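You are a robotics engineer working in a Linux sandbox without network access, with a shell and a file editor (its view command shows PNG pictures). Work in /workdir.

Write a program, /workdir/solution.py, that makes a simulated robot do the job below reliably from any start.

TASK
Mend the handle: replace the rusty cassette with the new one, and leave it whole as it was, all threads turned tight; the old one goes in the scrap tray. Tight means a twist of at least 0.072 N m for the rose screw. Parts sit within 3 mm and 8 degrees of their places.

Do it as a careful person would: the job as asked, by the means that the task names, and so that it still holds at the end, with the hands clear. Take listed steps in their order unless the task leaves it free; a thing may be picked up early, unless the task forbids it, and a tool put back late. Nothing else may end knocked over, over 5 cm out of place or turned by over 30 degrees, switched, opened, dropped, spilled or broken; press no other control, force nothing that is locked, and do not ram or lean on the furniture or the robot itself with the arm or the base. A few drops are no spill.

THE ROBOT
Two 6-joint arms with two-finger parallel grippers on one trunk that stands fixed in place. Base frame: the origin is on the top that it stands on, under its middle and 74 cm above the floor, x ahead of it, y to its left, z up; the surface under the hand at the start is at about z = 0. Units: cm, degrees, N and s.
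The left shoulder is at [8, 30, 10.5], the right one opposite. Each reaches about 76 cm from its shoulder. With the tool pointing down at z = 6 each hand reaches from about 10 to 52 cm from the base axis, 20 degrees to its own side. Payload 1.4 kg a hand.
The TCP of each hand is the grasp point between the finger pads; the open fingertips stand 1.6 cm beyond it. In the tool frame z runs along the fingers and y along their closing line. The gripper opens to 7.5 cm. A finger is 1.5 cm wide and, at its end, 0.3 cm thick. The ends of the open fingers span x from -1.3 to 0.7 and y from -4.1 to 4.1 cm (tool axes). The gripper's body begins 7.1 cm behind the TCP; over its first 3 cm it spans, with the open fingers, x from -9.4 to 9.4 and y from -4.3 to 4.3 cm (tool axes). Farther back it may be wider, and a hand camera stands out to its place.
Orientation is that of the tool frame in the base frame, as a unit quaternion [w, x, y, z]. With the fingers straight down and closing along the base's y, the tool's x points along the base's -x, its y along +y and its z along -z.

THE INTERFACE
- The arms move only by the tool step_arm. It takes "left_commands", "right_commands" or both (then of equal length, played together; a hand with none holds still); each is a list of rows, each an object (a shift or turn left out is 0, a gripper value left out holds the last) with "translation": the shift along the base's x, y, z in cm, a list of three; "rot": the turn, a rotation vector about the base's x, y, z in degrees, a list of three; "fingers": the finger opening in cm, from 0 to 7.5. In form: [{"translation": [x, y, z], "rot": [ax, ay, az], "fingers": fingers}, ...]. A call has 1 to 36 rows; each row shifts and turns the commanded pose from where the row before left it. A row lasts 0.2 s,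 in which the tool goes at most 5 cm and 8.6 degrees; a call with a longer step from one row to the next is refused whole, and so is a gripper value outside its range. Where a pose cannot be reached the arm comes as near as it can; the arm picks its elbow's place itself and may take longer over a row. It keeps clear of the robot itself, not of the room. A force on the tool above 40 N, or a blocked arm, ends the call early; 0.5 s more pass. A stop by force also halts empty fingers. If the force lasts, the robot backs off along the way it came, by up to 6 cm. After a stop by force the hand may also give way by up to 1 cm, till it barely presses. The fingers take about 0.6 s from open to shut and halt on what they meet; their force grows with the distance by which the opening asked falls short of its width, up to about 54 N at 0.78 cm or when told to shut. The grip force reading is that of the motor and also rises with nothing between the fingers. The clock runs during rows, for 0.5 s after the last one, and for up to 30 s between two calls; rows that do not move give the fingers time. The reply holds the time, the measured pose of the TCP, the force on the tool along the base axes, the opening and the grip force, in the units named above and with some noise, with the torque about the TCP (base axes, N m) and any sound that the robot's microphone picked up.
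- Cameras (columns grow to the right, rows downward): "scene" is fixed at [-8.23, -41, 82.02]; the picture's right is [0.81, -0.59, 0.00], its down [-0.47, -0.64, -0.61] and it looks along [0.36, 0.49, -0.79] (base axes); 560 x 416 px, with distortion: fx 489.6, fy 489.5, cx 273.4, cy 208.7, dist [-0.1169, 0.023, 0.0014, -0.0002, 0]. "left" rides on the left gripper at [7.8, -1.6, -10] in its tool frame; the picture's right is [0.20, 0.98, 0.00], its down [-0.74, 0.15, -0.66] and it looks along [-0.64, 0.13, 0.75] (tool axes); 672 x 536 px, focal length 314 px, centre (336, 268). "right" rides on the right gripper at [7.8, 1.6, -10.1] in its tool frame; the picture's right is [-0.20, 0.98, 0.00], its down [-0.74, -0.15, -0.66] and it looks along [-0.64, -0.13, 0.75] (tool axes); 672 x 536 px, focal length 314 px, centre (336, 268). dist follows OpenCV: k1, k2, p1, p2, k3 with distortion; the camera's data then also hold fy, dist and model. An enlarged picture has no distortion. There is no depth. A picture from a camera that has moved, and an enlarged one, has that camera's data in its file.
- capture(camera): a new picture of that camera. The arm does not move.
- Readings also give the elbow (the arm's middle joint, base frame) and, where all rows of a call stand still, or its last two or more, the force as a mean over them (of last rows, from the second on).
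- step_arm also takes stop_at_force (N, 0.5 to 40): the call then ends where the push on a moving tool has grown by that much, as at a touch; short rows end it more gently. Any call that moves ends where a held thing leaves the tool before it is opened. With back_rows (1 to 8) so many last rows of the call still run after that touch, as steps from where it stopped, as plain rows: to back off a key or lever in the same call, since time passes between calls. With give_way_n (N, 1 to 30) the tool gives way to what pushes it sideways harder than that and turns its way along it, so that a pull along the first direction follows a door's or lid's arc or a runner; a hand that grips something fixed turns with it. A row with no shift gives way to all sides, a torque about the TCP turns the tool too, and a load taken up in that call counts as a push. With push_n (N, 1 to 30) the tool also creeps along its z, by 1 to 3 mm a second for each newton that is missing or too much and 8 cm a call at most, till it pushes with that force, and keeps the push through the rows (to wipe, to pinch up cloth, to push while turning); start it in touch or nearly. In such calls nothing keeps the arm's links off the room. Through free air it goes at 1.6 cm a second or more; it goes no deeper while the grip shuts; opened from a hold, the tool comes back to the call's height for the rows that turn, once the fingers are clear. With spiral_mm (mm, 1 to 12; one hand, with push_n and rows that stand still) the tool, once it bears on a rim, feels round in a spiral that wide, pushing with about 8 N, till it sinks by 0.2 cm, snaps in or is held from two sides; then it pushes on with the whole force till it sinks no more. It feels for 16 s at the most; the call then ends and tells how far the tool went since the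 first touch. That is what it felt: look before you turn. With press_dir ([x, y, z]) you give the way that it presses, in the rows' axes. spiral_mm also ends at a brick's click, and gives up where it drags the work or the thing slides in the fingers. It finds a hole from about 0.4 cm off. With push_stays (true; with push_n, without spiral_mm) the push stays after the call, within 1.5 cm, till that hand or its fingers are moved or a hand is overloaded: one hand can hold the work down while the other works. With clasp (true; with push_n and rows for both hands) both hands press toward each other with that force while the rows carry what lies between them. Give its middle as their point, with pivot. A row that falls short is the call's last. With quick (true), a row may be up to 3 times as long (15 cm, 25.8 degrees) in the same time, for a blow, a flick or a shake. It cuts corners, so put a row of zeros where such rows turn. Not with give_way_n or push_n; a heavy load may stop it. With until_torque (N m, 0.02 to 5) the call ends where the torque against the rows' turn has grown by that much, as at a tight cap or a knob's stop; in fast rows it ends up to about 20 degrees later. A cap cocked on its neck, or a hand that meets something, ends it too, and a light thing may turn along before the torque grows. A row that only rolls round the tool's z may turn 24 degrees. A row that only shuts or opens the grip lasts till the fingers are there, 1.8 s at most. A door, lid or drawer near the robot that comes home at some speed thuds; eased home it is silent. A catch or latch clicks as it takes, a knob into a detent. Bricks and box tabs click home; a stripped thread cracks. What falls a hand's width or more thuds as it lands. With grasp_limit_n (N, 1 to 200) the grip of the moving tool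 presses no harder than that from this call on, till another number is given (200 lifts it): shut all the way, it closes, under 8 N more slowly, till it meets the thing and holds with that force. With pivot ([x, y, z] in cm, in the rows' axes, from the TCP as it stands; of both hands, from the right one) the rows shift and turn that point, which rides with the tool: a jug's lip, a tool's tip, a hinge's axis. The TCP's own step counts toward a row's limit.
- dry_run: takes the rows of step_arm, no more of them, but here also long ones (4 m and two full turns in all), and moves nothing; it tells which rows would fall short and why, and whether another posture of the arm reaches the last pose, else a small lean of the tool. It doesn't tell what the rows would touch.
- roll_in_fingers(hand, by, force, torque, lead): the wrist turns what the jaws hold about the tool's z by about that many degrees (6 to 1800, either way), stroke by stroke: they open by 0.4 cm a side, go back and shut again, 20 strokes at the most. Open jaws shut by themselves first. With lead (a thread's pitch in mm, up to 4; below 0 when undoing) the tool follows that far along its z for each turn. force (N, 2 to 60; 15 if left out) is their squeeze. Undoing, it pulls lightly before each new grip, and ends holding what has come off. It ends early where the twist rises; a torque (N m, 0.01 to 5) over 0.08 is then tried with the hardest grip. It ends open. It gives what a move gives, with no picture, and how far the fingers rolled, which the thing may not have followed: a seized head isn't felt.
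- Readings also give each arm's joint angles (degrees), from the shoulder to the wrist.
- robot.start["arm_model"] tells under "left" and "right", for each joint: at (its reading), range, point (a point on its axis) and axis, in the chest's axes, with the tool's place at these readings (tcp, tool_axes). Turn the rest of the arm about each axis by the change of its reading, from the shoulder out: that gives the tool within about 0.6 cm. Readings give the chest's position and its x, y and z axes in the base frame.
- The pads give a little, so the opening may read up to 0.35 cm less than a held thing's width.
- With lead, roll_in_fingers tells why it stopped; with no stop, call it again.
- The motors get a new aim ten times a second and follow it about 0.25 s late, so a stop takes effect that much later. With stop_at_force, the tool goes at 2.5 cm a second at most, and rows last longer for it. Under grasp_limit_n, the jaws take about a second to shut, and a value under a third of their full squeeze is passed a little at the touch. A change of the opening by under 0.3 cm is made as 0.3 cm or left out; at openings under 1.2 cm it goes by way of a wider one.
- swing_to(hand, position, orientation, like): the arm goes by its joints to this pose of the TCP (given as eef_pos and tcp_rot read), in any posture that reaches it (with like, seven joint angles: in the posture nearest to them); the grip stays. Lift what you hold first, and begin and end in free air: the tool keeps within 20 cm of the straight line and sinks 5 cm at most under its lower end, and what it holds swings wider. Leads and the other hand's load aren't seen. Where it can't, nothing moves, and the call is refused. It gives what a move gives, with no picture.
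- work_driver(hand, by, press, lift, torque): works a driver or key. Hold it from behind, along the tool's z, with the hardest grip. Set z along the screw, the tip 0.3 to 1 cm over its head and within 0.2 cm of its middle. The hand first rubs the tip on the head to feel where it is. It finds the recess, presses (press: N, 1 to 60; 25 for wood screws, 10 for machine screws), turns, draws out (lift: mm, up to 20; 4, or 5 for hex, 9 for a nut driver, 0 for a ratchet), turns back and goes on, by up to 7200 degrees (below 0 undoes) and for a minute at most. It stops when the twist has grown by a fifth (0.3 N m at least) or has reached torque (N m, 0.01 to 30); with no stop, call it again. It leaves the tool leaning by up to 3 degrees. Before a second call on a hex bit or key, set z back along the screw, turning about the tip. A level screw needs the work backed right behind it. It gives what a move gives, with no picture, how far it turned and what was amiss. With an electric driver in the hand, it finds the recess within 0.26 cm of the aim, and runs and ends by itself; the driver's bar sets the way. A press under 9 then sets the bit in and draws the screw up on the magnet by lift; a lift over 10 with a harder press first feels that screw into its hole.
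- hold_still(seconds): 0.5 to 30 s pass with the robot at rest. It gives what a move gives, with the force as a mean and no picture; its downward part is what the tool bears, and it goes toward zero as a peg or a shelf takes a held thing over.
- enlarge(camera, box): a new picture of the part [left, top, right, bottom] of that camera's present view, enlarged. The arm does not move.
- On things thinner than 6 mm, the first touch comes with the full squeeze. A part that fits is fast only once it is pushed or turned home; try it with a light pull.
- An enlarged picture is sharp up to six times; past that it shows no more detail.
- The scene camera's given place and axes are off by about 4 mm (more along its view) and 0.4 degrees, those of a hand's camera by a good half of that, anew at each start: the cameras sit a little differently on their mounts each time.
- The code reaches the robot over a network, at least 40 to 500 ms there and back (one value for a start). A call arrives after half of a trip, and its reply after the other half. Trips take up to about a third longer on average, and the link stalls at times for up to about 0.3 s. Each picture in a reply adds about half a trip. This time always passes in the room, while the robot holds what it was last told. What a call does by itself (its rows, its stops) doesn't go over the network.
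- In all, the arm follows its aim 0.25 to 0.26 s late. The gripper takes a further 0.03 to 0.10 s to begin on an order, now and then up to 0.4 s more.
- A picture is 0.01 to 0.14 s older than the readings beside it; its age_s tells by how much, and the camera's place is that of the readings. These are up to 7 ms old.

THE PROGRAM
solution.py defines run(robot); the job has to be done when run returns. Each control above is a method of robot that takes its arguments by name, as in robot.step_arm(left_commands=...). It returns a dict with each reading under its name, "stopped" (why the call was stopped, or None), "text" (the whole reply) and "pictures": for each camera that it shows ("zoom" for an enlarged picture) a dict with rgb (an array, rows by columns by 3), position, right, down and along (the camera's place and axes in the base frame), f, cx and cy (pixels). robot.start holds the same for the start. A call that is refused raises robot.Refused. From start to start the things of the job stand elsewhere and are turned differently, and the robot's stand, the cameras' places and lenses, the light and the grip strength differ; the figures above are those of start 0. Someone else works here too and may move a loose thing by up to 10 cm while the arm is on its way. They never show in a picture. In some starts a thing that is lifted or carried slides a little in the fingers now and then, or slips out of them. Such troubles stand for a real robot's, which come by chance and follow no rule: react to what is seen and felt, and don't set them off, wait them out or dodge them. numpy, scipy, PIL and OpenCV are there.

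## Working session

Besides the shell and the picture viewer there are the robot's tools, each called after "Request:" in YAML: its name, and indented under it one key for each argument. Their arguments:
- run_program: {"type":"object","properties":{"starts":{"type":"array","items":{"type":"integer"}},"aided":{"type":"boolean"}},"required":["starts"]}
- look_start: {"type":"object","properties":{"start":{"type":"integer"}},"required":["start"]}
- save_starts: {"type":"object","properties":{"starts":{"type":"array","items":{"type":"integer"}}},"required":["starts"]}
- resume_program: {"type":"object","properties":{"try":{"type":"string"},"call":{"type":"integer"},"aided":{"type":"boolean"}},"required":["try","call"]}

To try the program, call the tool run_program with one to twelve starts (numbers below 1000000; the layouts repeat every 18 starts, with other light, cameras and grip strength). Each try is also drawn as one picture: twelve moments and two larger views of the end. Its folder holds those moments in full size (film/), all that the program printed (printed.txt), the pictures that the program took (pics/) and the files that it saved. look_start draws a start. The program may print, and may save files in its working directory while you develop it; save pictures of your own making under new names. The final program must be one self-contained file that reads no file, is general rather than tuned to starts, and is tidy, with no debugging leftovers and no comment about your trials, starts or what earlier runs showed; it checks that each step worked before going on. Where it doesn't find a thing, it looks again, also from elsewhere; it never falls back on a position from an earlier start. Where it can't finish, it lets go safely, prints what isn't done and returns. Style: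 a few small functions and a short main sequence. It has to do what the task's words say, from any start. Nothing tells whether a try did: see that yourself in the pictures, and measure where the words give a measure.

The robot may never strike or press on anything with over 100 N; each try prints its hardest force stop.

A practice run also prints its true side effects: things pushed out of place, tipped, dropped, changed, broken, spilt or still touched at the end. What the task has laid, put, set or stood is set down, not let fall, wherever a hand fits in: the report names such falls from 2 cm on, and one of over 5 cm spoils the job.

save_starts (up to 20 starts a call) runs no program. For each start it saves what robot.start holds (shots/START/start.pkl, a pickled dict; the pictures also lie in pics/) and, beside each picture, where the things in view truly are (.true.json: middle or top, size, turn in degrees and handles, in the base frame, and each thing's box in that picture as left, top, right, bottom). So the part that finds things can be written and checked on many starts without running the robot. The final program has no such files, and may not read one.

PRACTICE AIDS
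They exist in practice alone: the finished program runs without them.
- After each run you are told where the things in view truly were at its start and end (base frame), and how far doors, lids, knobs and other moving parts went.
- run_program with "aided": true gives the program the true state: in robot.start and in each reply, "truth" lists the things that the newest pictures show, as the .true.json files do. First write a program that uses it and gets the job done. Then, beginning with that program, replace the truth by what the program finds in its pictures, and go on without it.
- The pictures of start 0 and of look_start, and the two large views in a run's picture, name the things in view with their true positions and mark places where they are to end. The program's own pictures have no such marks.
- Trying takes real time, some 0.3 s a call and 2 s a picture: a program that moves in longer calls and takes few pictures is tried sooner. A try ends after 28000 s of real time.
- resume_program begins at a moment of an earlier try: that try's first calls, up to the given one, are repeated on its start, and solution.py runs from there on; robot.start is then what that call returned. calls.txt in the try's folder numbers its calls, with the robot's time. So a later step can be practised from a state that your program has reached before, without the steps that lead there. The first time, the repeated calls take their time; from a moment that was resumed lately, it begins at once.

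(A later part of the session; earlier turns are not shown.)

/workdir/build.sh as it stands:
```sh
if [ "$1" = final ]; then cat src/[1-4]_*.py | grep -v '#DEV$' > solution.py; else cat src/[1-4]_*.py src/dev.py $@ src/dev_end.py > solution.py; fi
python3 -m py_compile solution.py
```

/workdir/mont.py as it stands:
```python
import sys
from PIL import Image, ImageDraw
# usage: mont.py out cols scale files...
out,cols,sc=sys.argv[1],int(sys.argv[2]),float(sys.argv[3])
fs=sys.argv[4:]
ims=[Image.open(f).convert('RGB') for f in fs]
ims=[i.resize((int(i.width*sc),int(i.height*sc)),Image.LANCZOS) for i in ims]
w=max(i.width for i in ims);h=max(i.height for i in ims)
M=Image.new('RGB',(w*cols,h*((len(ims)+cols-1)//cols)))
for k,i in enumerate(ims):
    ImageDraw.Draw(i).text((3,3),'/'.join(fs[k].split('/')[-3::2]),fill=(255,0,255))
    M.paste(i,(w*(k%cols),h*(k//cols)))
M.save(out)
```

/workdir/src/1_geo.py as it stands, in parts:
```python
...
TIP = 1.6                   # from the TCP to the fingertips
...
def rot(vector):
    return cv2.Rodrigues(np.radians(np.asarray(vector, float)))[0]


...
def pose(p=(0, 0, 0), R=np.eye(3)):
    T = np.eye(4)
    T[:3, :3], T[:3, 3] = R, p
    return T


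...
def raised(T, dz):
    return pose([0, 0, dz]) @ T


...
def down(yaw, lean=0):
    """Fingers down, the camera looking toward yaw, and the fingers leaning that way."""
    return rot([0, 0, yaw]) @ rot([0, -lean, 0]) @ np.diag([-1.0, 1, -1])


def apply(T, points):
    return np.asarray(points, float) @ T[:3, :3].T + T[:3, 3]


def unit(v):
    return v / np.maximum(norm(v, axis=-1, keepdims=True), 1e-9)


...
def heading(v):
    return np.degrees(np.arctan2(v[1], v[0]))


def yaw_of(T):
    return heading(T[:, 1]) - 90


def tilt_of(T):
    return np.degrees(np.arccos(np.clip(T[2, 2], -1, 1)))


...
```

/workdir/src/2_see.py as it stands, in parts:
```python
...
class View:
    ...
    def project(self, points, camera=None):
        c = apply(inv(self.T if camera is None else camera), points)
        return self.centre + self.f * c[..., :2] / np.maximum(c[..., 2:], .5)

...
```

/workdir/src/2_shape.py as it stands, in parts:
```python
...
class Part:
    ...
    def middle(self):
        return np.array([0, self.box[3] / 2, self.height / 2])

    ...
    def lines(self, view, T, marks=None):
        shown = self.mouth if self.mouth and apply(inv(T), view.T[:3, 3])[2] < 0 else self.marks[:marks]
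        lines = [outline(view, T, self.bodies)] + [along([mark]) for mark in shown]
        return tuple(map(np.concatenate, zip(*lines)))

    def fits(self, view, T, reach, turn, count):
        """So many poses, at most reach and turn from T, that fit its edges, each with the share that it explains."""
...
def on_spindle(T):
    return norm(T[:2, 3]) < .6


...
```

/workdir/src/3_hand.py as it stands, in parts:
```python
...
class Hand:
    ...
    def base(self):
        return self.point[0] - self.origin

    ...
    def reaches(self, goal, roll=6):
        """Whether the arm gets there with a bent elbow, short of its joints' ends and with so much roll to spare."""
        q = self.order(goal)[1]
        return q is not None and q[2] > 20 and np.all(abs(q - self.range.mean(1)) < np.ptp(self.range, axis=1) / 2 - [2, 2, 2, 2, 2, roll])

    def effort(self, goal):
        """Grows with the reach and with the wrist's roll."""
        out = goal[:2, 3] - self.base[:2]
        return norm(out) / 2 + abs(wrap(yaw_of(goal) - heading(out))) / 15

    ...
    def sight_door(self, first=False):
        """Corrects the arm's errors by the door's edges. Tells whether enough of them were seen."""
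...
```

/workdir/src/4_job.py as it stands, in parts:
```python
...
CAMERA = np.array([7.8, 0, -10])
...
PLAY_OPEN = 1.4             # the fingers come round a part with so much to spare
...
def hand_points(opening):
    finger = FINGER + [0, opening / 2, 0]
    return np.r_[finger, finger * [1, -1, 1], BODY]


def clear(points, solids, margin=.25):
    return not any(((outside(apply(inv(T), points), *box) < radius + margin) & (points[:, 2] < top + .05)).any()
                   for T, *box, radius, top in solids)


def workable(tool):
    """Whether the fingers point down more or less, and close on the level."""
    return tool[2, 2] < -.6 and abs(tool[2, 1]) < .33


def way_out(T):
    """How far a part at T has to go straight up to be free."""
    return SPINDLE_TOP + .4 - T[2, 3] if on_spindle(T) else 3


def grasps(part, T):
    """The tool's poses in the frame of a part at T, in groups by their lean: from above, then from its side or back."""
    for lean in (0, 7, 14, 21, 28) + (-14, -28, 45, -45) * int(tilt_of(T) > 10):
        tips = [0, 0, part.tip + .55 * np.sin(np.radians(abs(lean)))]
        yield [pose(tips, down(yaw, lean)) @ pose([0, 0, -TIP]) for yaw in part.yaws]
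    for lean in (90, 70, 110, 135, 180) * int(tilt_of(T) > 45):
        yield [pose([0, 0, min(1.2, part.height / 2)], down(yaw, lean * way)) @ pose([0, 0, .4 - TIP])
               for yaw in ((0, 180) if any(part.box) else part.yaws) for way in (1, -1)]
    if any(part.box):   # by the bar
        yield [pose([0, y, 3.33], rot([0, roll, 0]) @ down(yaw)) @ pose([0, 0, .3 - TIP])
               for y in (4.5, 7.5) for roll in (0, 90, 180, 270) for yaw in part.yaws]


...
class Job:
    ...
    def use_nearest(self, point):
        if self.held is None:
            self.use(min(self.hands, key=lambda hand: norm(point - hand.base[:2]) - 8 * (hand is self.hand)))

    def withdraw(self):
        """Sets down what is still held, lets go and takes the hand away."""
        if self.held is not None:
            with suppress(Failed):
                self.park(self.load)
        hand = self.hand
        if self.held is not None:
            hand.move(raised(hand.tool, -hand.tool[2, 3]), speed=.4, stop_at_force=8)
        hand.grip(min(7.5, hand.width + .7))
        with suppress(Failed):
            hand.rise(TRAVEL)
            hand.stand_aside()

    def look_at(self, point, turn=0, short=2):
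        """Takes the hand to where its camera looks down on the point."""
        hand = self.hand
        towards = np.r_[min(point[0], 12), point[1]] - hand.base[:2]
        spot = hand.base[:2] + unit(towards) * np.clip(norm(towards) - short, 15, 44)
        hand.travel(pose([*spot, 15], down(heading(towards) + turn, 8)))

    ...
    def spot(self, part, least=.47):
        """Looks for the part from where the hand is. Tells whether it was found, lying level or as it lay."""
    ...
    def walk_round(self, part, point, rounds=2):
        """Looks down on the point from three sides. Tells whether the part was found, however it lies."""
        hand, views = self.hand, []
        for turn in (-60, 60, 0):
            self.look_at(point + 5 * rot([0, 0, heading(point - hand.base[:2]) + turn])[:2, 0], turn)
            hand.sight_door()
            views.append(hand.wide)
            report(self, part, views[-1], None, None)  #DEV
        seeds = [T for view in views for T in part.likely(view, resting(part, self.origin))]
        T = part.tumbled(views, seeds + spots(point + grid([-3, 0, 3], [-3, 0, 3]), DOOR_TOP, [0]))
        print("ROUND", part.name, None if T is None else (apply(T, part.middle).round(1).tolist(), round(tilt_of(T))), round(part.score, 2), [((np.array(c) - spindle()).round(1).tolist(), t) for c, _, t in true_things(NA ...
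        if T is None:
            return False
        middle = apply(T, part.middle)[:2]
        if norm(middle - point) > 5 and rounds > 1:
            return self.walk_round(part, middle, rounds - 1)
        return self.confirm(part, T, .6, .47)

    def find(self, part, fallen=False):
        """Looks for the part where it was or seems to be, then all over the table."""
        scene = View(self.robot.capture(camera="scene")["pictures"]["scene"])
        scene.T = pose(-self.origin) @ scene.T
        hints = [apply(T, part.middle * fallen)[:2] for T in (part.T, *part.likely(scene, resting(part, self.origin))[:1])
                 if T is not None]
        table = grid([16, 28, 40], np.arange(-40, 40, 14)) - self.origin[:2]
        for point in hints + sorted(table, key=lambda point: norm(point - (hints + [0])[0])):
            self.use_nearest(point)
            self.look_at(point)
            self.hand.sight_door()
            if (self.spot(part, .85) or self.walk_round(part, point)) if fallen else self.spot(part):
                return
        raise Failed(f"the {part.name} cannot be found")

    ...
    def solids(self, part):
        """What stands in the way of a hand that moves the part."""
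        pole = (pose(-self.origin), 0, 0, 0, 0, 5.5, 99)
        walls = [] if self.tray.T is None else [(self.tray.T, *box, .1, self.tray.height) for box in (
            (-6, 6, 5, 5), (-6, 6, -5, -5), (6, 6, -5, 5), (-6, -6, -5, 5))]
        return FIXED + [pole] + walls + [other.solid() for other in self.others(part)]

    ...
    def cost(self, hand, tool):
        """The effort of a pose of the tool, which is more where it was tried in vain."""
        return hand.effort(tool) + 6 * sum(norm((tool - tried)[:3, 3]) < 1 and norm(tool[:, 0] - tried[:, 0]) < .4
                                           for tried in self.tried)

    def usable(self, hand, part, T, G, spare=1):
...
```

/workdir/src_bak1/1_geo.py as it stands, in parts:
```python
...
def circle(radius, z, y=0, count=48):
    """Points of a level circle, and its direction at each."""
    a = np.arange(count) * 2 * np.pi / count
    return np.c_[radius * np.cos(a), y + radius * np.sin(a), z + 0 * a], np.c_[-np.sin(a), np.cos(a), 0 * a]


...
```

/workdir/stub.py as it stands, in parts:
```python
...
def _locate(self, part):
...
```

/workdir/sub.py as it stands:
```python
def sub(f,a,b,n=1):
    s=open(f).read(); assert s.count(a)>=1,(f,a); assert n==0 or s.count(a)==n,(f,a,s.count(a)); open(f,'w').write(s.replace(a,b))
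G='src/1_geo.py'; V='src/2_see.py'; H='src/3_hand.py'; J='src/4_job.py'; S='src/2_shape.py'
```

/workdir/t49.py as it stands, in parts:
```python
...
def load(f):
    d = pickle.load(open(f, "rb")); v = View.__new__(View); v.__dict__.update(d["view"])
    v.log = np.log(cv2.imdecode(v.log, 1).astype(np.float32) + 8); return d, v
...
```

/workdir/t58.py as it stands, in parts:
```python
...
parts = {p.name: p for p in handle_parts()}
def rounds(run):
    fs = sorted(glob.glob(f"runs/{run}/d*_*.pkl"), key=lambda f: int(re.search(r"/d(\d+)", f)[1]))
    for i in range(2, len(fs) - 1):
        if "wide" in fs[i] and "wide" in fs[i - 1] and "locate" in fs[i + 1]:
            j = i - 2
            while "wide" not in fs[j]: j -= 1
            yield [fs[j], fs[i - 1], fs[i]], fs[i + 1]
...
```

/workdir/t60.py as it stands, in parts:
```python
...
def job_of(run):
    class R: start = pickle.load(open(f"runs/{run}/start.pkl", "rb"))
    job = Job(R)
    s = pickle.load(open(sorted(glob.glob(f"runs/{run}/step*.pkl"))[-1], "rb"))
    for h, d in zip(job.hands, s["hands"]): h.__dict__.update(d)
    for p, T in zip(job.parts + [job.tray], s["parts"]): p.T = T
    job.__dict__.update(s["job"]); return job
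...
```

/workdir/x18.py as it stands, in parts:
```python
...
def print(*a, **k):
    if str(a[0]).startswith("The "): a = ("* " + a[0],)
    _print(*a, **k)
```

```bash
cd /workdir; cat t58.py; echo ------; cat t59.py; echo -----; cat t60.py; grep -v "door" runs/120_start1/log.txt | tail -50 | cut -c1-220
```

```text
# confirm zooms after walk_round: shares of the fits
from t49 import *
parts = {p.name: p for p in handle_parts()}
def rounds(run):
    fs = sorted(glob.glob(f"runs/{run}/d*_*.pkl"), key=lambda f: int(re.search(r"/d(\d+)", f)[1]))
    for i in range(2, len(fs) - 1):
        if "wide" in fs[i] and "wide" in fs[i - 1] and "locate" in fs[i + 1]:
            j = i - 2
            while "wide" not in fs[j]: j -= 1
            yield [fs[j], fs[i - 1], fs[i]], fs[i + 1]
if __name__ == "__main__":
  n = 0
  for arg in sys.argv[1:]:
    run, ks = arg.split(":")
    R = list(rounds(run))
    for k in map(int, ks.split(",")):
        z, v = load(R[k][1]); part = parts[z["part"]]
        F = list(part.fits(v, z["T"], .6, 90, 3))
        print(n, run, k, part.name, round(tilt_of(z["T"])), [(round(tilt_of(T)), round(s, 2), (T - z["T"])[:3, 3].round(1).tolist()) for T, s in F])
        im = np.rint(255 * ((np.exp(v.log) - 8).clip(0, 255) / 255) ** .6).astype(np.uint8)[..., ::-1].copy()
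        for T, c in ((z["T"], (0, 0, 255)), (F[0][0], (0, 255, 0))):
            for p in v.project(apply(T, part.lines(v, T)[0])): cv2.circle(im, tuple(np.rint(p).astype(int).tolist()), 1, c, -1)
        cv2.imwrite(f"tmp/z{n}.png", im); n += 1
------
# tumbled search on the triples of bench runs (and the older plate groups)
from t58 import *
import os
from multiprocessing import Pool
FULL = {"plate": "rose plate", "cover": "rose cover", "lever": "door lever", "new cassette": "new cassette", "rusty cassette": "rusty cassette"}
def cases():
    if os.path.exists("tmp/cases.pkl") and not os.environ.get("NEW"): return pickle.load(open("tmp/cases.pkl", "rb"))
    out = []
    for run in sorted(glob.glob("runs/119_start*") + glob.glob("runs/1[2-9]?_start*")):
        if not os.path.exists(run + "/start.pkl"): continue
        st = pickle.load(open(run + "/start.pkl", "rb")).get("truth")
        if not st: continue
        S = np.array([t for t in st if t["name"] == "rose cover"][0]["centre"]) * [1, 1, 0]; seen = {}
        for ws, z in rounds(run[5:]):
            d = pickle.load(open(ws[-1], "rb"))
            tr = [t for t in d["truth"] or [] if t["name"] == FULL[d["part"]] and "centre" in t]
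            if not tr: continue
            c = np.array(tr[0]["centre"]) - S; key = (d["part"], *np.round(c))
            seen[key] = seen.get(key, 0) + 1
            if seen[key] <= 2 and norm(d["tool"][:2, 3] - c[:2]) < 11: out.append((ws, c, tr[0]["tilt"]))
    G = {}
    for f in sorted(glob.glob("ds/*.pkl")):
        d = pickle.load(open(f, "rb")); G.setdefault((d["src"].split("/")[1], d["part"], *np.round(d["c"])), []).append((f, d["c"], d["tilt"]))
    out += [([f for f, *_ in g], g[0][1], g[0][2]) for g in G.values() if len(g) > 1 and g[0][0][3:6] not in ("056", "058")]
    pickle.dump(out, open("tmp/cases.pkl", "wb")); return out
def one(a):
    n, (ws, c, tilt) = a
    D = [load(f) for f in ws]; d = D[0][0]; views = [v for _, v in D]; part = parts[d["part"]]
    body = np.concatenate(part.bodies); mid = (body.min(0) + body.max(0)) / 2
    G = [T for v in views for T in part.likely(v, resting(part, d["origin"]))]
    G += [flat(*(c[:2] + np.random.default_rng(n).normal(0, 2, 2) + p), 3.5) for p in grid([-3, 0, 3], [-3, 0, 3])]
    t = time.time(); T = part.tumbled(views, G); t = time.time() - t
    tt = (lambda a: min(a, 180 - a)) if part.name == "plate" else (lambda a: a)
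    good = norm(apply(T, mid) - c) < .65 and abs(tt(tilt_of(T)) - tt(tilt)) < 9
    for k, v in enumerate(views): draw(v, part, [T], f"tmp/h{n}_{k}.png", T)
    return good, f"{n} {part.name[0]} {tilt} {'*' * int(good)}{tilt_of(T):.0f} {norm(apply(T, mid) - c):.1f} {part.score:.2f}", t
if __name__ == "__main__":
    C = [a for a in enumerate(cases()) if not sys.argv[1:] or str(a[0]) in sys.argv[1:] or pickle.load(open(a[1][0][0], "rb"))["part"] in sys.argv[1:]]
    R = Pool(2).map(one, C, 1)
    print(sum(r[0] for r in R), "of", len(R), round(np.mean([r[2] for r in R])), "s"); print(" | ".join(r[1] for r in R if not r[0] or os.environ.get("ALL")))
-----
# is there a plan for the last found pose of a run?
import sys, glob, pickle, re, time
OFFLINE = 1
exec("".join(open(f"src/{n}.py").read() for n in ("1_geo", "2_see", "2_shape", "3_hand", "4_job")))
np.set_printoptions(precision=1, suppress=True, linewidth=200)
def job_of(run):
    class R: start = pickle.load(open(f"runs/{run}/start.pkl", "rb"))
    job = Job(R)
    s = pickle.load(open(sorted(glob.glob(f"runs/{run}/step*.pkl"))[-1], "rb"))
    for h, d in zip(job.hands, s["hands"]): h.__dict__.update(d)
    for p, T in zip(job.parts + [job.tray], s["parts"]): p.T = T
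    job.__dict__.update(s["job"]); return job
if __name__ == "__main__":
  for run in sys.argv[1:]:
    job = job_of(run)
    fs = sorted(glob.glob(f"runs/{run}/d*_locate.pkl"), key=lambda f: int(re.search(r"/d(\d+)", f)[1]))
    d = next(d for d in (pickle.load(open(f, "rb")) for f in fs[::-1]) if d["found"] is not None)
    part = next(p for p in job.parts if p.name == d["part"]); part.T = d["found"]; t = time.time()
    try:
        hand, G = job.choose_grasp(part, part.mounted()); job.hand, job.held = hand, inv(G)
        place = job.choose_place(part, part.mounted())
        print(run, part.name, part.T[:3, 3], round(tilt_of(part.T)), "->", hand.side, apply(G, [0, 0, TIP]), "tool tilt", round(180 - tilt_of(part.T @ G)), "to", place[:3, 3], round(tilt_of(place)), round(time.time() - t))
    except Failed as e: print(run, part.T[:3, 3], round(tilt_of(part.T)), e)
    self.carry(part, raised(place, way_out(place) + .5) @ inv(self.held))
    ~~~~~~~~~~^^^^^^^^^^^^^^^^^^^^^^^^^^^^^^^^^^^^^^^^^^^^^^^^^^^^^^^^^^^
  File "solution.py", line 1740, in _dropping
    _carry(job, part, goal)
    ~~~~~~^^^^^^^^^^^^^^^^^
  File "solution.py", line 1349, in carry
    hand.go(hand.rows(goals + [hand.within_reach(goal)], 1.5))
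    ~~~~~~~^^^^^^^^^^^^^^^^^^^^^^^^^^^^^^^^^^^^^^^^^^^^^^^^^^^
  File "solution.py", line 1738, in go
    raise Failed("dropped on purpose")
<run_path>.Failed: dropped on purpose

During handling of the above exception, another exception occurred:

Traceback (most recent call last):
  File "solution.py", line 1767, in run
    try: _run(robot); print("RESULT ended", TRUTH["t"])
         ~~~~^^^^^^^
  File "solution.py", line 1759, in _run
    arm(job); step(part); print("DONE", part.name)
              ~~~~^^^^^^
  File "solution.py", line 1257, in park
    self.bring(part, lambda: self.parking(part))
    ~~~~~~~~~~^^^^^^^^^^^^^^^^^^^^^^^^^^^^^^^^^^
  File "solution.py", line 1703, in g
    try: return (EXPERIMENT or f)(job, *a, **k)
                ~~~~~~~~~~~~~~~~~^^^^^^^^^^^^^^
  File "solution.py", line 1250, in bring
    self.recover(part)
    ~~~~~~~~~~~~^^^^^^
  File "solution.py", line 1293, in recover
    self.find(part, fallen=True)
    ~~~~~~~~~^^^^^^^^^^^^^^^^^^^
  File "solution.py", line 1687, in g
    if depth[0]: return f(job, *a, **k)
                        ~^^^^^^^^^^^^^^
  File "solution.py", line 1139, in find
    if (self.spot(part, .85) or self.walk_round(part, point)) if fallen else self.spot(part):
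                                ~~~~~~~~~~~~~~~^^^^^^^^^^^^^
  File "solution.py", line 1749, in _counted
    return _round(job, *a)
  File "solution.py", line 1125, in walk_round
    return self.walk_round(part, middle, rounds - 1)
           ~~~~~~~~~~~~~~~^^^^^^^^^^^^^^^^^^^^^^^^^^
  File "solution.py", line 1748, in _counted
    if DROP["rounds"] > 7: raise SystemError("too many rounds")
                           ^^^^^^^^^^^^^^^^^^^^^^^^^^^^^^^^^^^^
SystemError: too many rounds

RESULT CRASH SystemError('too many rounds') 274.4
```

```bash
cd /workdir; grep -vE "^   door|^  File|^    " runs/120_start1/log.txt | sed -n '/^DROP/,$p' | head -40 | cut -c1-200; ls runs/120_start1/ | tr '\n' ' '; cat t49.py | head -30
```

```text
DROP lever at [-1.5 -2.8  9.3] call 42 [('lever', (-3.9, 2.7, 4.5), 91)]
* The lever: dropped on purpose.
   see lever [-1.51 -2.76  3.5 ] -0 -> None 0.94 | err None [([24.1, 0.2, 4.5], -97.0, 91)]
   see lever [0.  0.  6.1] 0 -> None 0.94 | err None [([24.1, 0.2, 4.5], -97.0, 91)]
   see lever [0.5 9.6 3.5] -10 -> None 0.94 | err None [([24.1, 0.2, 4.5], -97.0, 91)]
   see lever [ 3.7 21.6  0. ] -190 -> None 0.94 | err None [([24.1, 0.2, 4.5], -97.0, 91)]
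   see lever [ 4.5 19.2  0. ] -200 -> None 0.94 | err None [([24.1, 0.2, 4.5], -97.0, 91)]
ROUND lever None 0.29 [([-3.9, 2.7, 4.5], 91)]
   see lever [ 13.3 -34.4   0. ] 80 -> None 0.94 | err None [([24.1, 0.2, 4.5], -97.0, 91)]
   see lever [ 19.7 -22.4   0. ] -90 -> None 0.94 | err None [([24.1, 0.2, 4.5], -97.0, 91)]
   see lever [  9.3 -33.6   0. ] -110 -> None 0.94 | err None [([24.1, 0.2, 4.5], -97.0, 91)]
ROUND lever None 0.15 [([-3.9, 2.7, 4.5], 91)]
   see lever [-1.51 -2.76  3.5 ] -0 -> None 0.94 | err None [([24.1, 0.2, 4.5], -97.0, 91)]
   see lever [0.  0.  6.1] 0 -> None 0.94 | err None [([24.1, 0.2, 4.5], -97.0, 91)]
   see lever [ 6.1 23.2  0. ] -200 -> None 0.94 | err None [([24.1, 0.2, 4.5], -97.0, 91)]
   see lever [ 1.3 12.   3.5] -10 -> None 0.94 | err None [([24.1, 0.2, 4.5], -97.0, 91)]
   see lever [5.3 5.6 3.5] -50 -> None 0.94 | err None [([24.1, 0.2, 4.5], -97.0, 91)]
ROUND lever None 0.3 [([-3.9, 2.7, 4.5], 91)]
   see lever [-1.51 -2.76  3.5 ] -0 -> None 0.94 | err None [([24.1, 0.2, 4.5], -97.0, 91)]
   see lever [0.  0.  6.1] 0 -> None 0.94 | err None [([24.1, 0.2, 4.5], -97.0, 91)]
   see lever [-12.3  12.8   0. ] -0 -> None 0.94 | err None [([24.1, 0.2, 4.5], -97.0, 91)]
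   see lever [-10.7  24.    0. ] -190 -> None 0.94 | err None [([24.1, 0.2, 4.5], -97.0, 91)]
   see lever [ 0.5 19.2  0. ] -210 -> None 0.94 | err None [([24.1, 0.2, 4.5], -97.0, 91)]
ROUND lever None 0.37 [([-3.9, 2.7, 4.5], 91)]
   see lever [-1.51 -2.76  3.5 ] -0 -> None 0.94 | err None [([24.1, 0.2, 4.5], -97.0, 91)]
   see lever [0.  0.  6.1] 0 -> None 0.94 | err None [([24.1, 0.2, 4.5], -97.0, 91)]
   see lever [ 9.3 -8.8  0. ] -70 -> None 0.94 | err None [([24.1, 0.2, 4.5], -97.0, 91)]
   see lever [10.9  8.   0. ] -210 -> None 0.94 | err None [([24.1, 0.2, 4.5], -97.0, 91)]
   see lever [ 4.5 -1.6  3.5] -20 -> None 0.94 | err None [([24.1, 0.2, 4.5], -97.0, 91)]
ROUND lever None 0.4 [([-3.9, 2.7, 4.5], 91)]
   see lever [22.1 21.6  0. ] -210 -> None 0.94 | err None [([24.1, 0.2, 4.5], -97.0, 91)]
   see lever [22.9  6.4  0. ] -60 -> None 0.94 | err None [([24.1, 0.2, 4.5], -97.0, 91)]
   see lever [18.1 14.4  0. ] -30 -> None 0.94 | err None [([24.1, 0.2, 4.5], -97.0, 91)]
ROUND lever None 0.3 [([-3.9, 2.7, 4.5], 91)]
   see lever [-1.51 -2.76  3.5 ] -0 -> None 0.94 | err None [([24.1, 0.2, 4.5], -97.0, 91)]
   see lever [0.  0.  6.1] 0 -> None 0.94 | err None [([24.1, 0.2, 4.5], -97.0, 91)]
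   see lever [-8.3  9.6  0. ] -190 -> None 0.94 | err None [([24.1, 0.2, 4.5], -97.0, 91)]
   see lever [-9.9  0.8  0. ] -10 -> None 0.94 | err None [([24.1, 0.2, 4.5], -97.0, 91)]
   see lever [-9.1 12.   0. ] -180 -> None 0.94 | err None [([24.1, 0.2, 4.5], -97.0, 91)]
ROUND lever ([-3.9, 2.8, 4.7], 93) 0.65 [([-3.9, 2.7, 4.5], 91)]
calls.txt d001_tip.pkl d002_tip.pkl d003_tip.pkl d004_tip.pkl d005_wide.pkl d006_locate.pkl d007_wide.pkl d008_locate.pkl d009_locate.pkl d010_wide.pkl d011_locate.pkl d012_locate.pkl d013_locate.pkl d014_locate.pkl d015_locate.pkl d016_wide.pkl d017_wide.pkl d018_wide.pkl d019_wide.pkl d020_locate.pkl d021_locate.pkl d022_locate.pkl d023_nodoor.pkl d024_wide.pkl d025_wide.pkl d026_wide.pkl d027_wide.pkl d028_locate.pkl d029_locate.pkl d030_locate.pkl d031_locate.pkl d032_locate.pkl d033_wide.pkl d034_wide.pkl d035_wide.pkl d036_wide.pkl d037_locate.pkl d038_locate.pkl d039_locate.pkl d040_locate.pkl d041_locate.pkl d042_wide.pkl d043_wide.pkl d044_wide.pkl d045_wide.pkl d046_locate.pkl d047_locate.pkl d048_locate.pkl d049_locate.pkl d050_locate.pkl d051_wide.pkl d052_wide.pkl d053_wide.pkl d054_wide.pkl d055_locate.pkl d056_locate.pkl d057_locate.pkl d058_nodoor.pkl d059_wide.pkl d060_wide.pkl d061_wide.pkl d062_wide.pkl d063_locate.pkl d064_locate.pkl d065_locate.pkl d066_locate.pkl d067_locate.pkl d068_wide.pkl d069_wide.pkl d070_wide.pkl film film.png log.txt pics printed.txt solution.py start.pkl step01.pkl step02.pkl step03.pkl step04.pkl import sys, glob, pickle, time, re
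OFFLINE = 1
exec(open("src/1_geo.py").read() + open("src/2_see.py").read() + open("src/2_shape.py").read())
np.set_printoptions(precision=1, suppress=True, linewidth=200)
def load(f):
    d = pickle.load(open(f, "rb")); v = View.__new__(View); v.__dict__.update(d["view"])
    v.log = np.log(cv2.imdecode(v.log, 1).astype(np.float32) + 8); return d, v
def draw(v, part, Ts, name, T0):
    im = np.rint(255 * ((np.exp(v.log) - 8).clip(0, 255) / 255) ** .6).astype(np.uint8)[..., ::-1].copy()
    im = cv2.resize(im, None, fx=2, fy=2)
    for T, c in list(zip(Ts, [(0, 255, 0), (0, 0, 255), (255, 0, 0), (0, 255, 255)]))[::-1]:
        for p in v.project(apply(T, part.lines(v, T)[0])): cv2.circle(im, tuple(np.rint(2 * p + .5).astype(int).tolist()), 1, c, -1)
    c = np.clip(2 * v.project(apply(T0, np.concatenate(part.bodies).mean(0))), 250, 2 * v.size - 250).astype(int)
    cv2.imwrite(name, im[c[1] - 250:c[1] + 250, c[0] - 250:c[0] + 250])
def first_wides(run, count=1):
    fs = sorted(glob.glob(f"runs/{run}/d*_*.pkl"), key=lambda f: int(re.search(r"/d(\d+)", f)[1]))
    k = len(fs) - 1
    while k > 0 and not (("held" in fs[k] or "locate" in fs[k]) and pickle.load(open(fs[k], "rb"))["found"] is not None and "114_start330" not in run): k -= 1
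    return [f for f in fs[k:] if "wide" in f]
if __name__ == "__main__":
    parts = {p.name: p for p in handle_parts()}
    for n, run in enumerate(sys.argv[1:]):
        run, _, skip = run.partition(":")
        f = first_wides(run)[int(skip or 0)]
        d, v = load(f); part = parts[d["part"]]
        G = part.likely(v, resting(part, d["origin"]))
        tr = [(np.array(t["centre"]) - d["origin"], t["tilt"]) for t in d["truth"] or [] if part.name in t["name"] and "centre" in t]
        print(run, part.name, "truth", tr, "likely", [T[:3, 3] for T in G])
        if not G: continue
        t = time.time(); Ts = []
```

```bash
cd /workdir; export OMP_NUM_THREADS=1; cat > t61.py <<'E'
from t49 import *
fs = sys.argv[2:]
ims = []
for f in fs:
    d, v = load(glob.glob(f"runs/{sys.argv[1]}/d{int(f):03d}_*.pkl")[0])
    ims.append(np.rint(255 * ((np.exp(v.log) - 8).clip(0, 255) / 255) ** .6).astype(np.uint8)[..., ::-1])
    print(f, d["tool"][:3, 3], d["side"])
while len(ims) % 3: ims.append(0 * ims[0])
cv2.imwrite("tmp/m.png", cv2.resize(np.vstack([np.hstack(ims[i:i + 3]) for i in range(0, len(ims), 3)]), None, fx=.7, fy=.7, interpolation=cv2.INTER_AREA))
E
python3 t61.py 120_start1 16 17 18 68 69 70
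```

```text
16 [ 2.   0.5 15.1] right
17 [-4.5  5.1 15.2] right
18 [ 0.1  4.9 15.1] right
68 [ -8.6 -10.4  15.1] right
69 [-15.3  -6.6  15.1] right
70 [-10.9  -6.4  15.2] right
```

View /workdir/tmp/m.png

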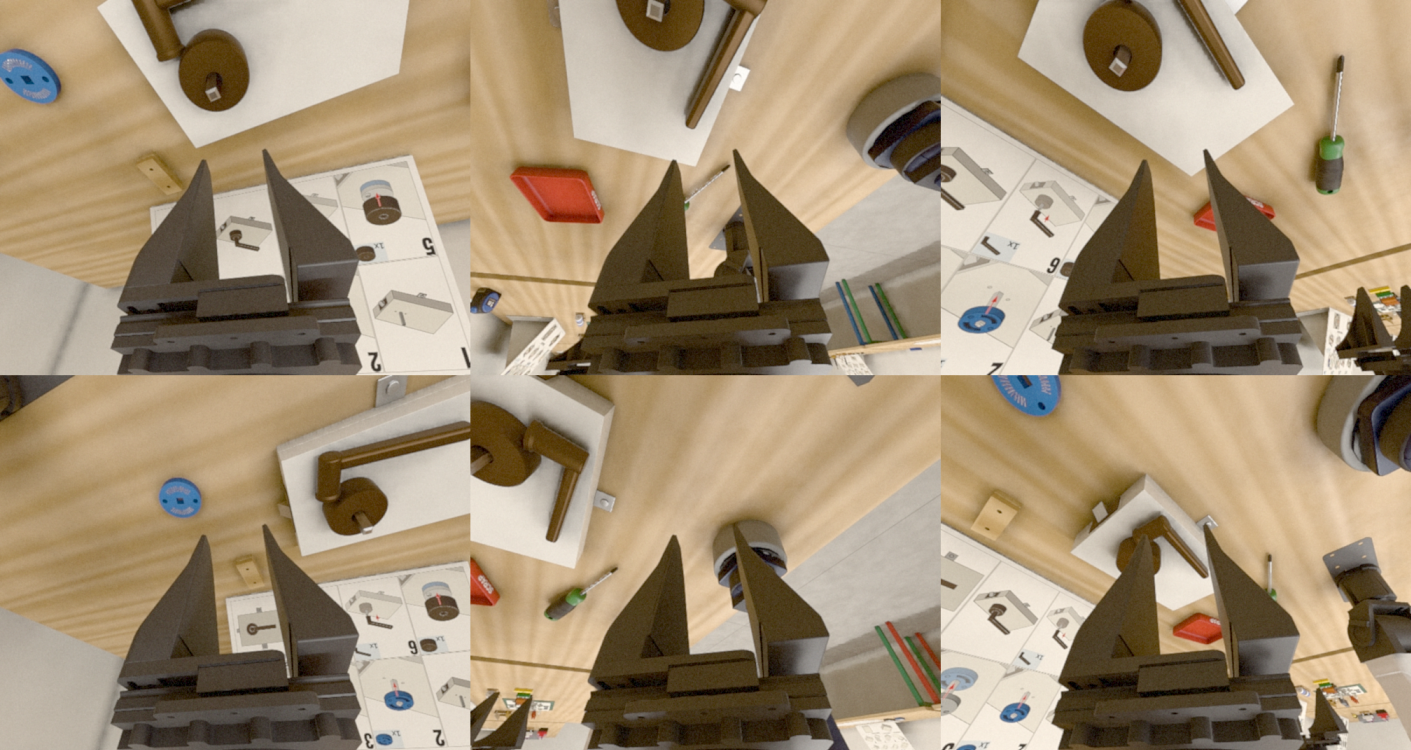

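```bash
cd /workdir; export OMP_NUM_THREADS=1; cat > t62.py <<'E'
# why no grasp is usable
from t60 import *
def why(job, hand, part, T, G, spare=1):
    tool = T @ G
    farther = pose(spare * np.r_[unit(tool[:2, 3] - hand.base[:2]), 0]) @ tool
    if not workable(tool): return "work"
    if not (tilt_of(G) > 145 and norm(G[:2, 3]) < 2 or not on_spindle(T)): return "spindle"
    S = job.solids(part)
    hit = [i for i, s in enumerate(S) if not clear(apply(tool, hand_points(2 * part.radius + PLAY_OPEN)), [s], .3 * spare)]
    if hit: return "hit" + str(hit)
    if not norm(apply(tool, CAMERA)[:2] - hand.base[:2]) > 9 + spare: return "cam"
    if not all(hand.reaches(each, 5 + 4 * spare) for each in (tool, raised(farther, way_out(T)))): return "reach"
    return "OK"
if __name__ == "__main__":
  for arg in sys.argv[1:]:
    run, _, k = arg.partition(":")
    job = job_of(run)
    fs = sorted(glob.glob(f"runs/{run}/d*_locate.pkl"), key=lambda f: int(re.search(r"/d(\d+)", f)[1]))
    ds = [d for d in (pickle.load(open(f, "rb")) for f in fs) if d["found"] is not None and d["part"] == "lever"]
    d = ds[int(k or -1)]
    part = job.lever; part.T = T = d["found"]
    print(run, job.origin, "hub", T[:3, 3], "bar dir", T[:3, 1], "up", T[:3, 2], len(ds))
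    for g, group in enumerate(grasps(part, T)):
        r = [(hand.side[0], round(yaw_of(T @ G)), why(job, hand, part, T, G)) for hand, G in product(job.hands, group)]
        r = [x for x in r if x[2] != "work"]
        if r: print("  ", g, " ".join(f"{a}{b}:{c}" for a, b, c in r))
E
python3 t62.py 120_start9 120_start2 120_start7:-4
```

```text
120_start9 [31.8 -6.3  0. ] hub [17.3  7.2  1. ] bar dir [-0.5  0.9  0. ] up [-0.9 -0.5  0. ] 7
   9 l31:reach l-149:reach r31:reach r-149:reach
   10 l31:reach l-149:reach r31:reach r-149:reach
   11 l31:reach l-149:reach r31:reach r-149:reach
   12 l31:reach l-149:reach r31:reach r-149:reach
   14 l-59:reach l-239:reach l-59:reach l-239:reach r-59:reach r-239:reach r-59:reach r-239:reach
120_start2 [ 33.2 -20.3   0. ] hub [-4.5 -3.8  3.8] bar dir [-0.2  1.  -0.2] up [0.5 0.3 0.8] 34
120_start7 [31.1 -7.7  0. ] hub [-3.5 -7.8  0.9] bar dir [-0.2  1.  -0. ] up [-0.  0.  1.] 17
   0 l-79:hit[2] l-259:hit[2] r-79:hit[2] r-259:hit[2]
   1 l-79:hit[2] l-259:hit[2] r-79:hit[2] r-259:hit[2]
   2 l-79:hit[2] l-259:hit[2] r-79:hit[2] r-259:hit[2]
   3 l-79:hit[2] l-259:reach r-79:hit[2] r-259:OK
   4 l-79:hit[2] l-259:hit[2] r-79:hit[2] r-259:hit[2]
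   5 l-79:reach l-259:hit[11] l-79:hit[11, 12, 13] l-259:hit[11, 12, 13] r-79:reach r-259:hit[11] r-79:hit[11, 12, 13] r-259:hit[11, 12, 13]
```

```bash
cd /workdir; export OMP_NUM_THREADS=1; cat > t63.py <<'E'
# confirm zooms that failed
from t58 import *
n = 0
for run in sys.argv[1:]:
    for k, (ws, zf) in enumerate(rounds(run)):
        z, v = load(zf); part = parts[z["part"]]
        if z["found"] is not None or tilt_of(z["T"]) < .01: continue
        F = list(part.fits(v, z["T"], .6, 90, 3))
        print(n, run, k, zf.split("/")[-1], round(tilt_of(z["T"])), [(round(tilt_of(T)), round(s, 2), (T - z["T"])[:3, 3].round(1).tolist()) for T, s in F])
        im = np.rint(255 * ((np.exp(v.log) - 8).clip(0, 255) / 255) ** .6).astype(np.uint8)[..., ::-1].copy()
        for T, c in ((z["T"], (0, 0, 255)), (F[0][0], (0, 255, 0))):
            for p in v.project(apply(T, part.lines(v, T)[0])): cv2.circle(im, tuple(np.rint(p).astype(int).tolist()), 1, c, -1)
        cv2.imwrite(f"tmp/z{n}.png", im); n += 1
E
rm -f tmp/z*.png; python3 t63.py 120_start{0,1,2,3,7,9}; python3 mont.py tmp/m.png 3 .7 tmp/z?.png
```

```text
0 120_start0 3 d074_locate.pkl 0 [(0, np.float64(0.14), [0.6, 0.6, -0.0]), (0, np.float64(0.15), [0.1, 0.4, -0.0]), (0, np.float64(0.14), [0.4, 0.5, -0.0])]
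1 120_start1 1 d028_locate.pkl 1 [(1, np.float64(0.13), [-0.6, 0.4, -0.0]), (1, np.float64(0.15), [-0.6, -0.4, 0.0]), (1, np.float64(0.15), [-0.5, 0.1, -0.0])]
2 120_start1 2 d037_locate.pkl 1 [(1, np.float64(0.2), [-0.5, 0.6, -0.0]), (1, np.float64(0.13), [-0.6, 0.4, -0.0]), (1, np.float64(0.15), [-0.1, 0.6, -0.0])]
3 120_start1 3 d046_locate.pkl 1 [(1, np.float64(0.15), [0.0, -0.5, 0.0]), (1, np.float64(0.13), [-0.1, 0.2, -0.0]), (1, np.float64(0.11), [0.6, -0.6, 0.0])]
4 120_start1 5 d063_locate.pkl 1 [(1, np.float64(0.13), [-0.5, -0.5, 0.0]), (1, np.float64(0.11), [-0.2, -0.2, 0.0]), (1, np.float64(0.08), [-0.1, -0.6, 0.0])]
5 120_start2 1 d035_locate.pkl 0 [(0, np.float64(0.2), [-0.0, -0.6, 0.0]), (0, np.float64(0.14), [0.2, -0.5, -0.0]), (0, np.float64(0.15), [0.5, -0.4, -0.0])]
6 120_start2 5 d085_locate.pkl 0 [(0, np.float64(0.15), [0.6, 0.6, -0.0]), (0, np.float64(0.16), [0.2, 0.6, -0.0]), (0, np.float64(0.14), [-0.1, 0.6, -0.0])]
7 120_start3 2 d055_locate.pkl 0 [(0, np.float64(0.07), [-0.4, -0.3, -0.0]), (0, np.float64(0.08), [0.0, -0.3, 0.0]), (0, np.float64(0.12), [-0.6, -0.3, 0.0])]
8 120_start3 3 d064_locate.pkl 94 [(94, np.float64(0.37), [0.0, 0.0, 0.6]), (94, np.float64(0.31), [0.1, -0.1, 0.4]), (94, np.float64(0.42), [0.0, -0.2, 0.1])]
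9 120_start3 4 d075_locate.pkl 0 [(0, np.float64(0.09), [0.1, 0.6, -0.0]), (0, np.float64(0.15), [0.1, -0.4, 0.0]), (0, np.float64(0.11), [-0.2, 0.5, 0.0])]
10 120_start7 0 d021_locate.pkl 1 [(1, np.float64(0.12), [-0.1, -0.6, 0.0]), (1, np.float64(0.13), [-0.2, -0.4, 0.0]), (0, np.float64(0.12), [-0.4, -0.1, 0.0])]
11 120_start7 9 d124_locate.pkl 0 [(0, np.float64(0.12), [-0.2, -0.6, 0.0]), (0, np.float64(0.12), [-0.2, -0.2, -0.0]), (0, np.float64(0.09), [-0.2, 0.4, -0.0])]
12 120_start7 10 d134_locate.pkl 0 [(0, np.float64(0.1), [-0.6, 0.0, 0.0]), (0, np.float64(0.11), [-0.6, -0.4, -0.0]), (0, np.float64(0.1), [-0.0, 0.0, -0.0])]
13 120_start7 12 d154_locate.pkl 0 [(0, np.float64(0.09), [-0.6, 0.2, -0.0]), (0, np.float64(0.08), [-0.1, 0.6, -0.0]), (0, np.float64(0.08), [-0.6, -0.1, 0.0])]
14 120_start7 13 d165_locate.pkl 100 [(100, np.float64(0.44), [0.1, -0.0, 0.6]), (100, np.float64(0.39), [0.0, -0.3, 0.5]), (100, np.float64(0.36), [0.2, 0.3, 0.6])]
```

View /workdir/tmp/m.png

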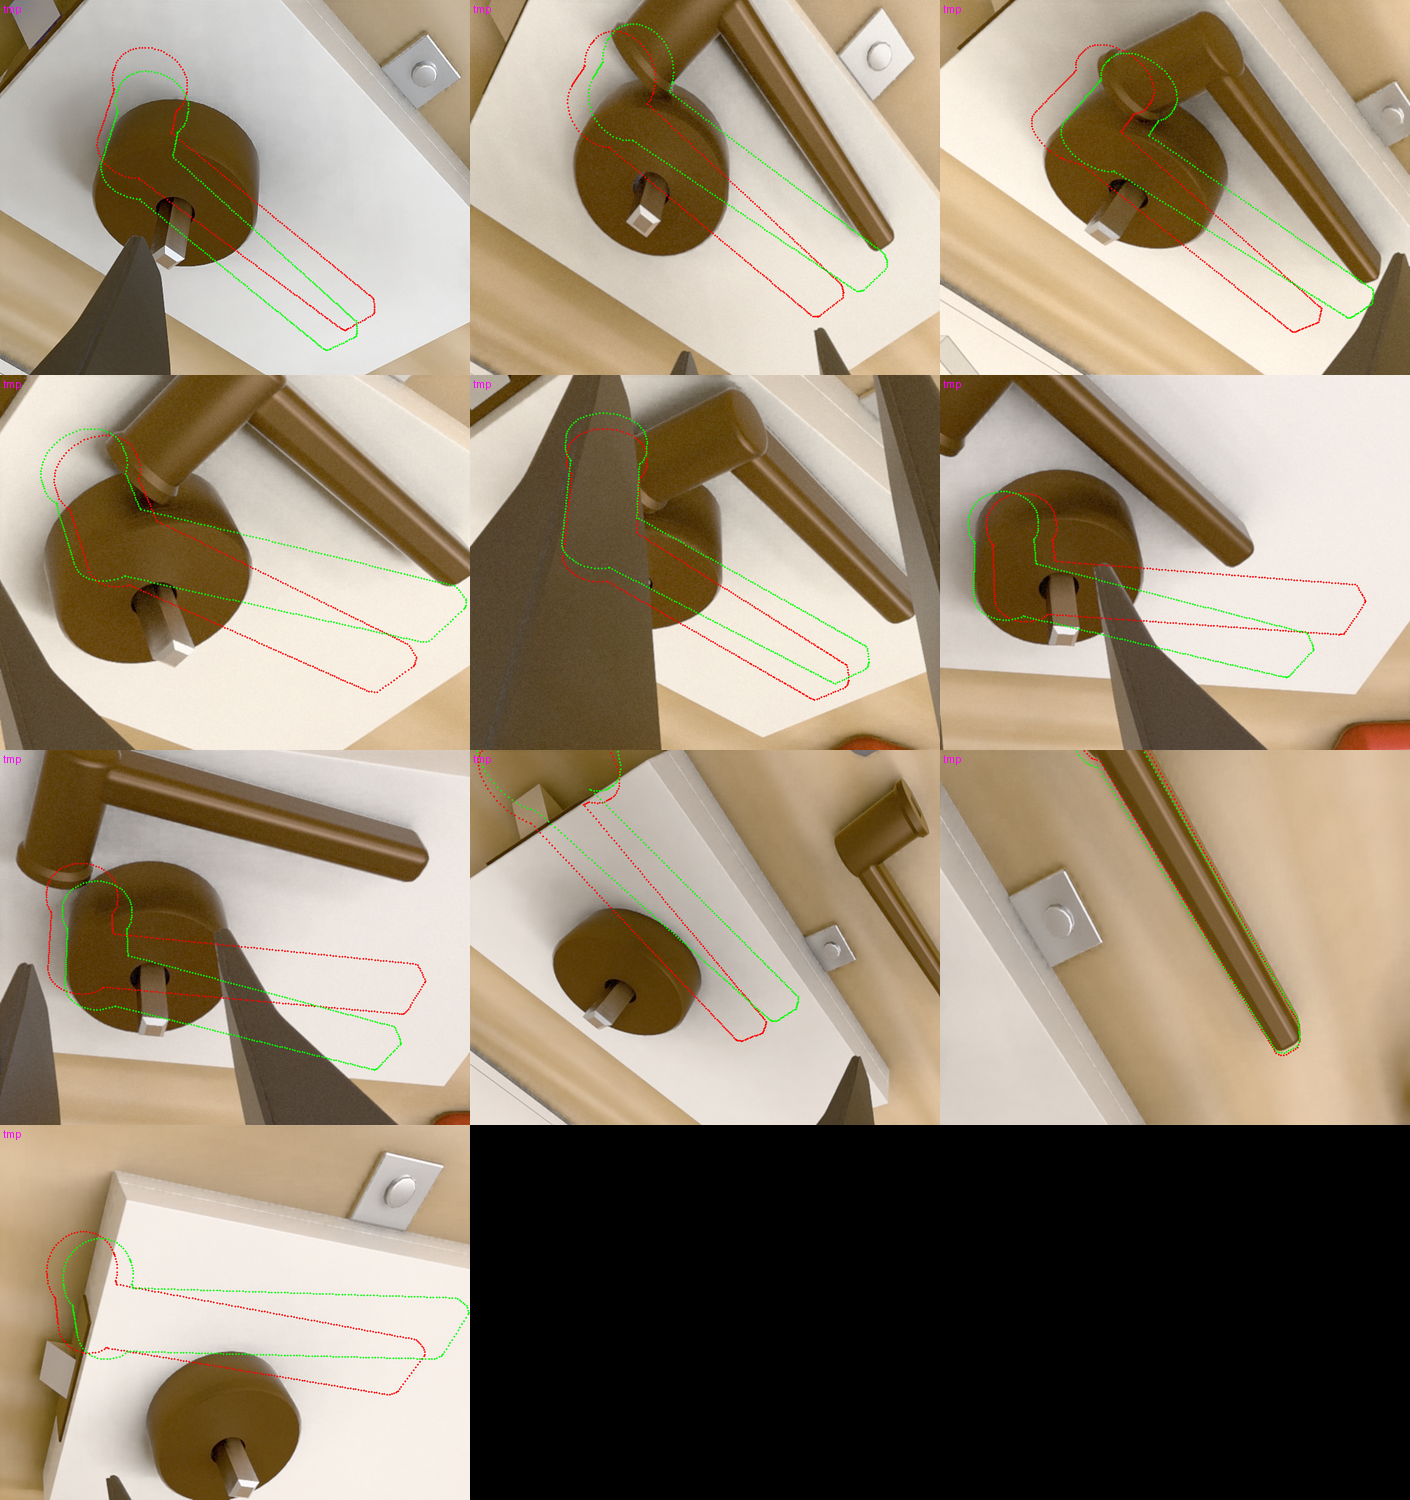

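```bash
cd /workdir; grep -h "stop:" runs/120_start0/log.txt | cut -c1-260; cp -r src src_bak16; cat > e1.py <<'E'
from sub import *
sub(J, "self.look_at(point + 5 * rot([0, 0, heading(point - hand.base[:2]) + turn])[:2, 0], turn)",
       "self.look_at(point + (5 - part.middle[1]) * rot([0, 0, heading(point - hand.base[:2]) + turn])[:2, 0], turn)")
sub(J, """            self.use_nearest(point)
            self.look_at(point)
            self.hand.sight_door()
            if (self.spot(part, .85) or self.walk_round(part, point)) if fallen else self.spot(part):
                return
""", """            with suppress(Failed):
                self.use_nearest(point)
                self.look_at(point)
                self.hand.sight_door()
                if (self.spot(part, .85) or self.walk_round(part, point)) if fallen else self.spot(part):
                    return
""")
sub(J, """    if any(part.box):   # by the bar
        yield [pose([0, y, 3.33], rot([0, roll, 0]) @ down(yaw)) @ pose([0, 0, .3 - TIP])
""", """    for lean in (0, 14, 28) * any(part.box):    # by the bar
        yield [pose([0, y, 3.33], rot([0, roll, 0]) @ down(yaw, lean)) @ pose([0, 0, .3 - TIP])
""")
sub(J, '''    """Whether the fingers point down more or less, and close on the level."""
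    return tool[2, 2] < -.6 and abs(tool[2, 1]) < .33''', '''    """Whether the fingers point down and close on the level, more or less."""
    return tool[2, 2] < -.6 and abs(tool[2, 1]) < .6''')
sub(J, '''        """The effort of a pose of the tool, which is more where it was tried in vain."""
        return hand.effort(tool) + 6 * sum(norm((tool - tried)[:3, 3]) < 1 and norm(tool[:, 0] - tried[:, 0]) < .4
                                           for tried in self.tried)
''', '''        """The effort of a pose of the tool, which is more where it closes aslant or was tried in vain."""
        in_vain = sum(norm((tool - tried)[:3, 3]) < 1 and norm(tool[:, 0] - tried[:, 0]) < .4 for tried in self.tried)
        return hand.effort(tool) + 6 * in_vain + 20 * (abs(tool[2, 1]) > .33)
''')
E
python3 e1.py; export OMP_NUM_THREADS=1; python3 t62.py 120_start9 120_start2 | cut -c1-200; python3 t60.py 120_start9 120_start2
```

```text
   stop: , approached as far as the arm can: row 21 (row 21: the arm would meet the robot's body; short by 0.5 cm and 6.0 degrees) [-15.2   13.63  14.96]
120_start9 [31.8 -6.3  0. ] hub [17.3  7.2  1. ] bar dir [-0.5  0.9  0. ] up [-0.9 -0.5  0. ] 7
   9 l31:reach l-149:reach r31:reach r-149:reach
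   10 l31:reach l-149:reach r31:reach r-149:reach
   11 l31:reach l-149:reach r31:reach r-149:reach
   12 l31:reach l-149:reach r31:reach r-149:reach
   14 l-59:reach l-239:reach l-59:reach l-239:reach r-59:reach r-239:reach r-59:reach r-239:reach
   15 l-59:OK l-239:reach l-59:OK l-239:reach r-59:reach r-239:reach r-59:reach r-239:reach
   16 l-59:OK l-239:reach l-59:hit[1] l-239:reach r-59:reach r-239:reach r-59:hit[1] r-239:reach
120_start2 [ 33.2 -20.3   0. ] hub [-4.5 -3.8  3.8] bar dir [-0.2  1.  -0.2] up [0.5 0.3 0.8] 34
   0 l-82:hit[5, 11, 12, 13] l-262:hit[5, 11, 12, 13] r-82:hit[5, 11, 12, 13] r-262:hit[5, 11, 12, 13]
   1 l-82:hit[5, 11, 12, 13] l-262:hit[5, 11, 12, 13] r-82:hit[5, 11, 12, 13] r-262:hit[5, 11, 12, 13]
   2 l-82:hit[11, 12, 13] l-262:hit[5, 11, 12] r-82:hit[11, 12, 13] r-262:hit[5, 11, 12]
   3 l-82:hit[5, 11, 12, 13] l-262:hit[5, 11, 12] r-82:hit[5, 11, 12, 13] r-262:hit[5, 11, 12]
   4 l-82:hit[5, 11, 12, 13] l-262:hit[11, 12] r-82:hit[5, 11, 12, 13] r-262:hit[11, 12]
   5 l-82:hit[11, 12] l-262:hit[5, 11, 12, 13] r-82:hit[11, 12] r-262:hit[5, 11, 12, 13]
   6 l-82:hit[11, 12] l-262:hit[5, 11, 12, 13] r-82:hit[11, 12] r-262:hit[5, 11, 12, 13]
   7 l-262:hit[11, 12] r-262:hit[11, 12]
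   8 l-82:hit[11] r-82:hit[11]
   9 l-82:hit[5, 11, 12, 13] l-262:hit[11, 12, 13] l-82:hit[11, 12] l-262:reach r-82:hit[5, 11, 12, 13] r-262:hit[11, 12, 13] r-82:hit[11, 12] r-262:reach
   10 l-82:hit[5, 11, 12, 13] l-262:hit[5, 11, 12, 13] l-82:reach l-262:reach r-82:hit[5, 11, 12, 13] r-262:hit[5, 11, 12, 13] r-82:reach r-262:reach
   11 l-82:hit[11, 12, 13] l-262:hit[5, 11, 12, 13] l-82:OK l-262:hit[11, 12] r-82:hit[11, 12, 13] r-262:hit[5, 11, 12, 13] r-82:reach r-262:hit[11, 12]
120_start9 lever [17.3  7.2  1. ] 89 -> left [-0.3  4.4  3.3] tool tilt 27 to [ 8.9 -8.   4.3] 90 0
120_start2 [-4.5 -3.8  3.8] 36 no hand can take it where it has to go
```

```bash
cd /workdir; sh build.sh && echo ok
```

```text
ok
```

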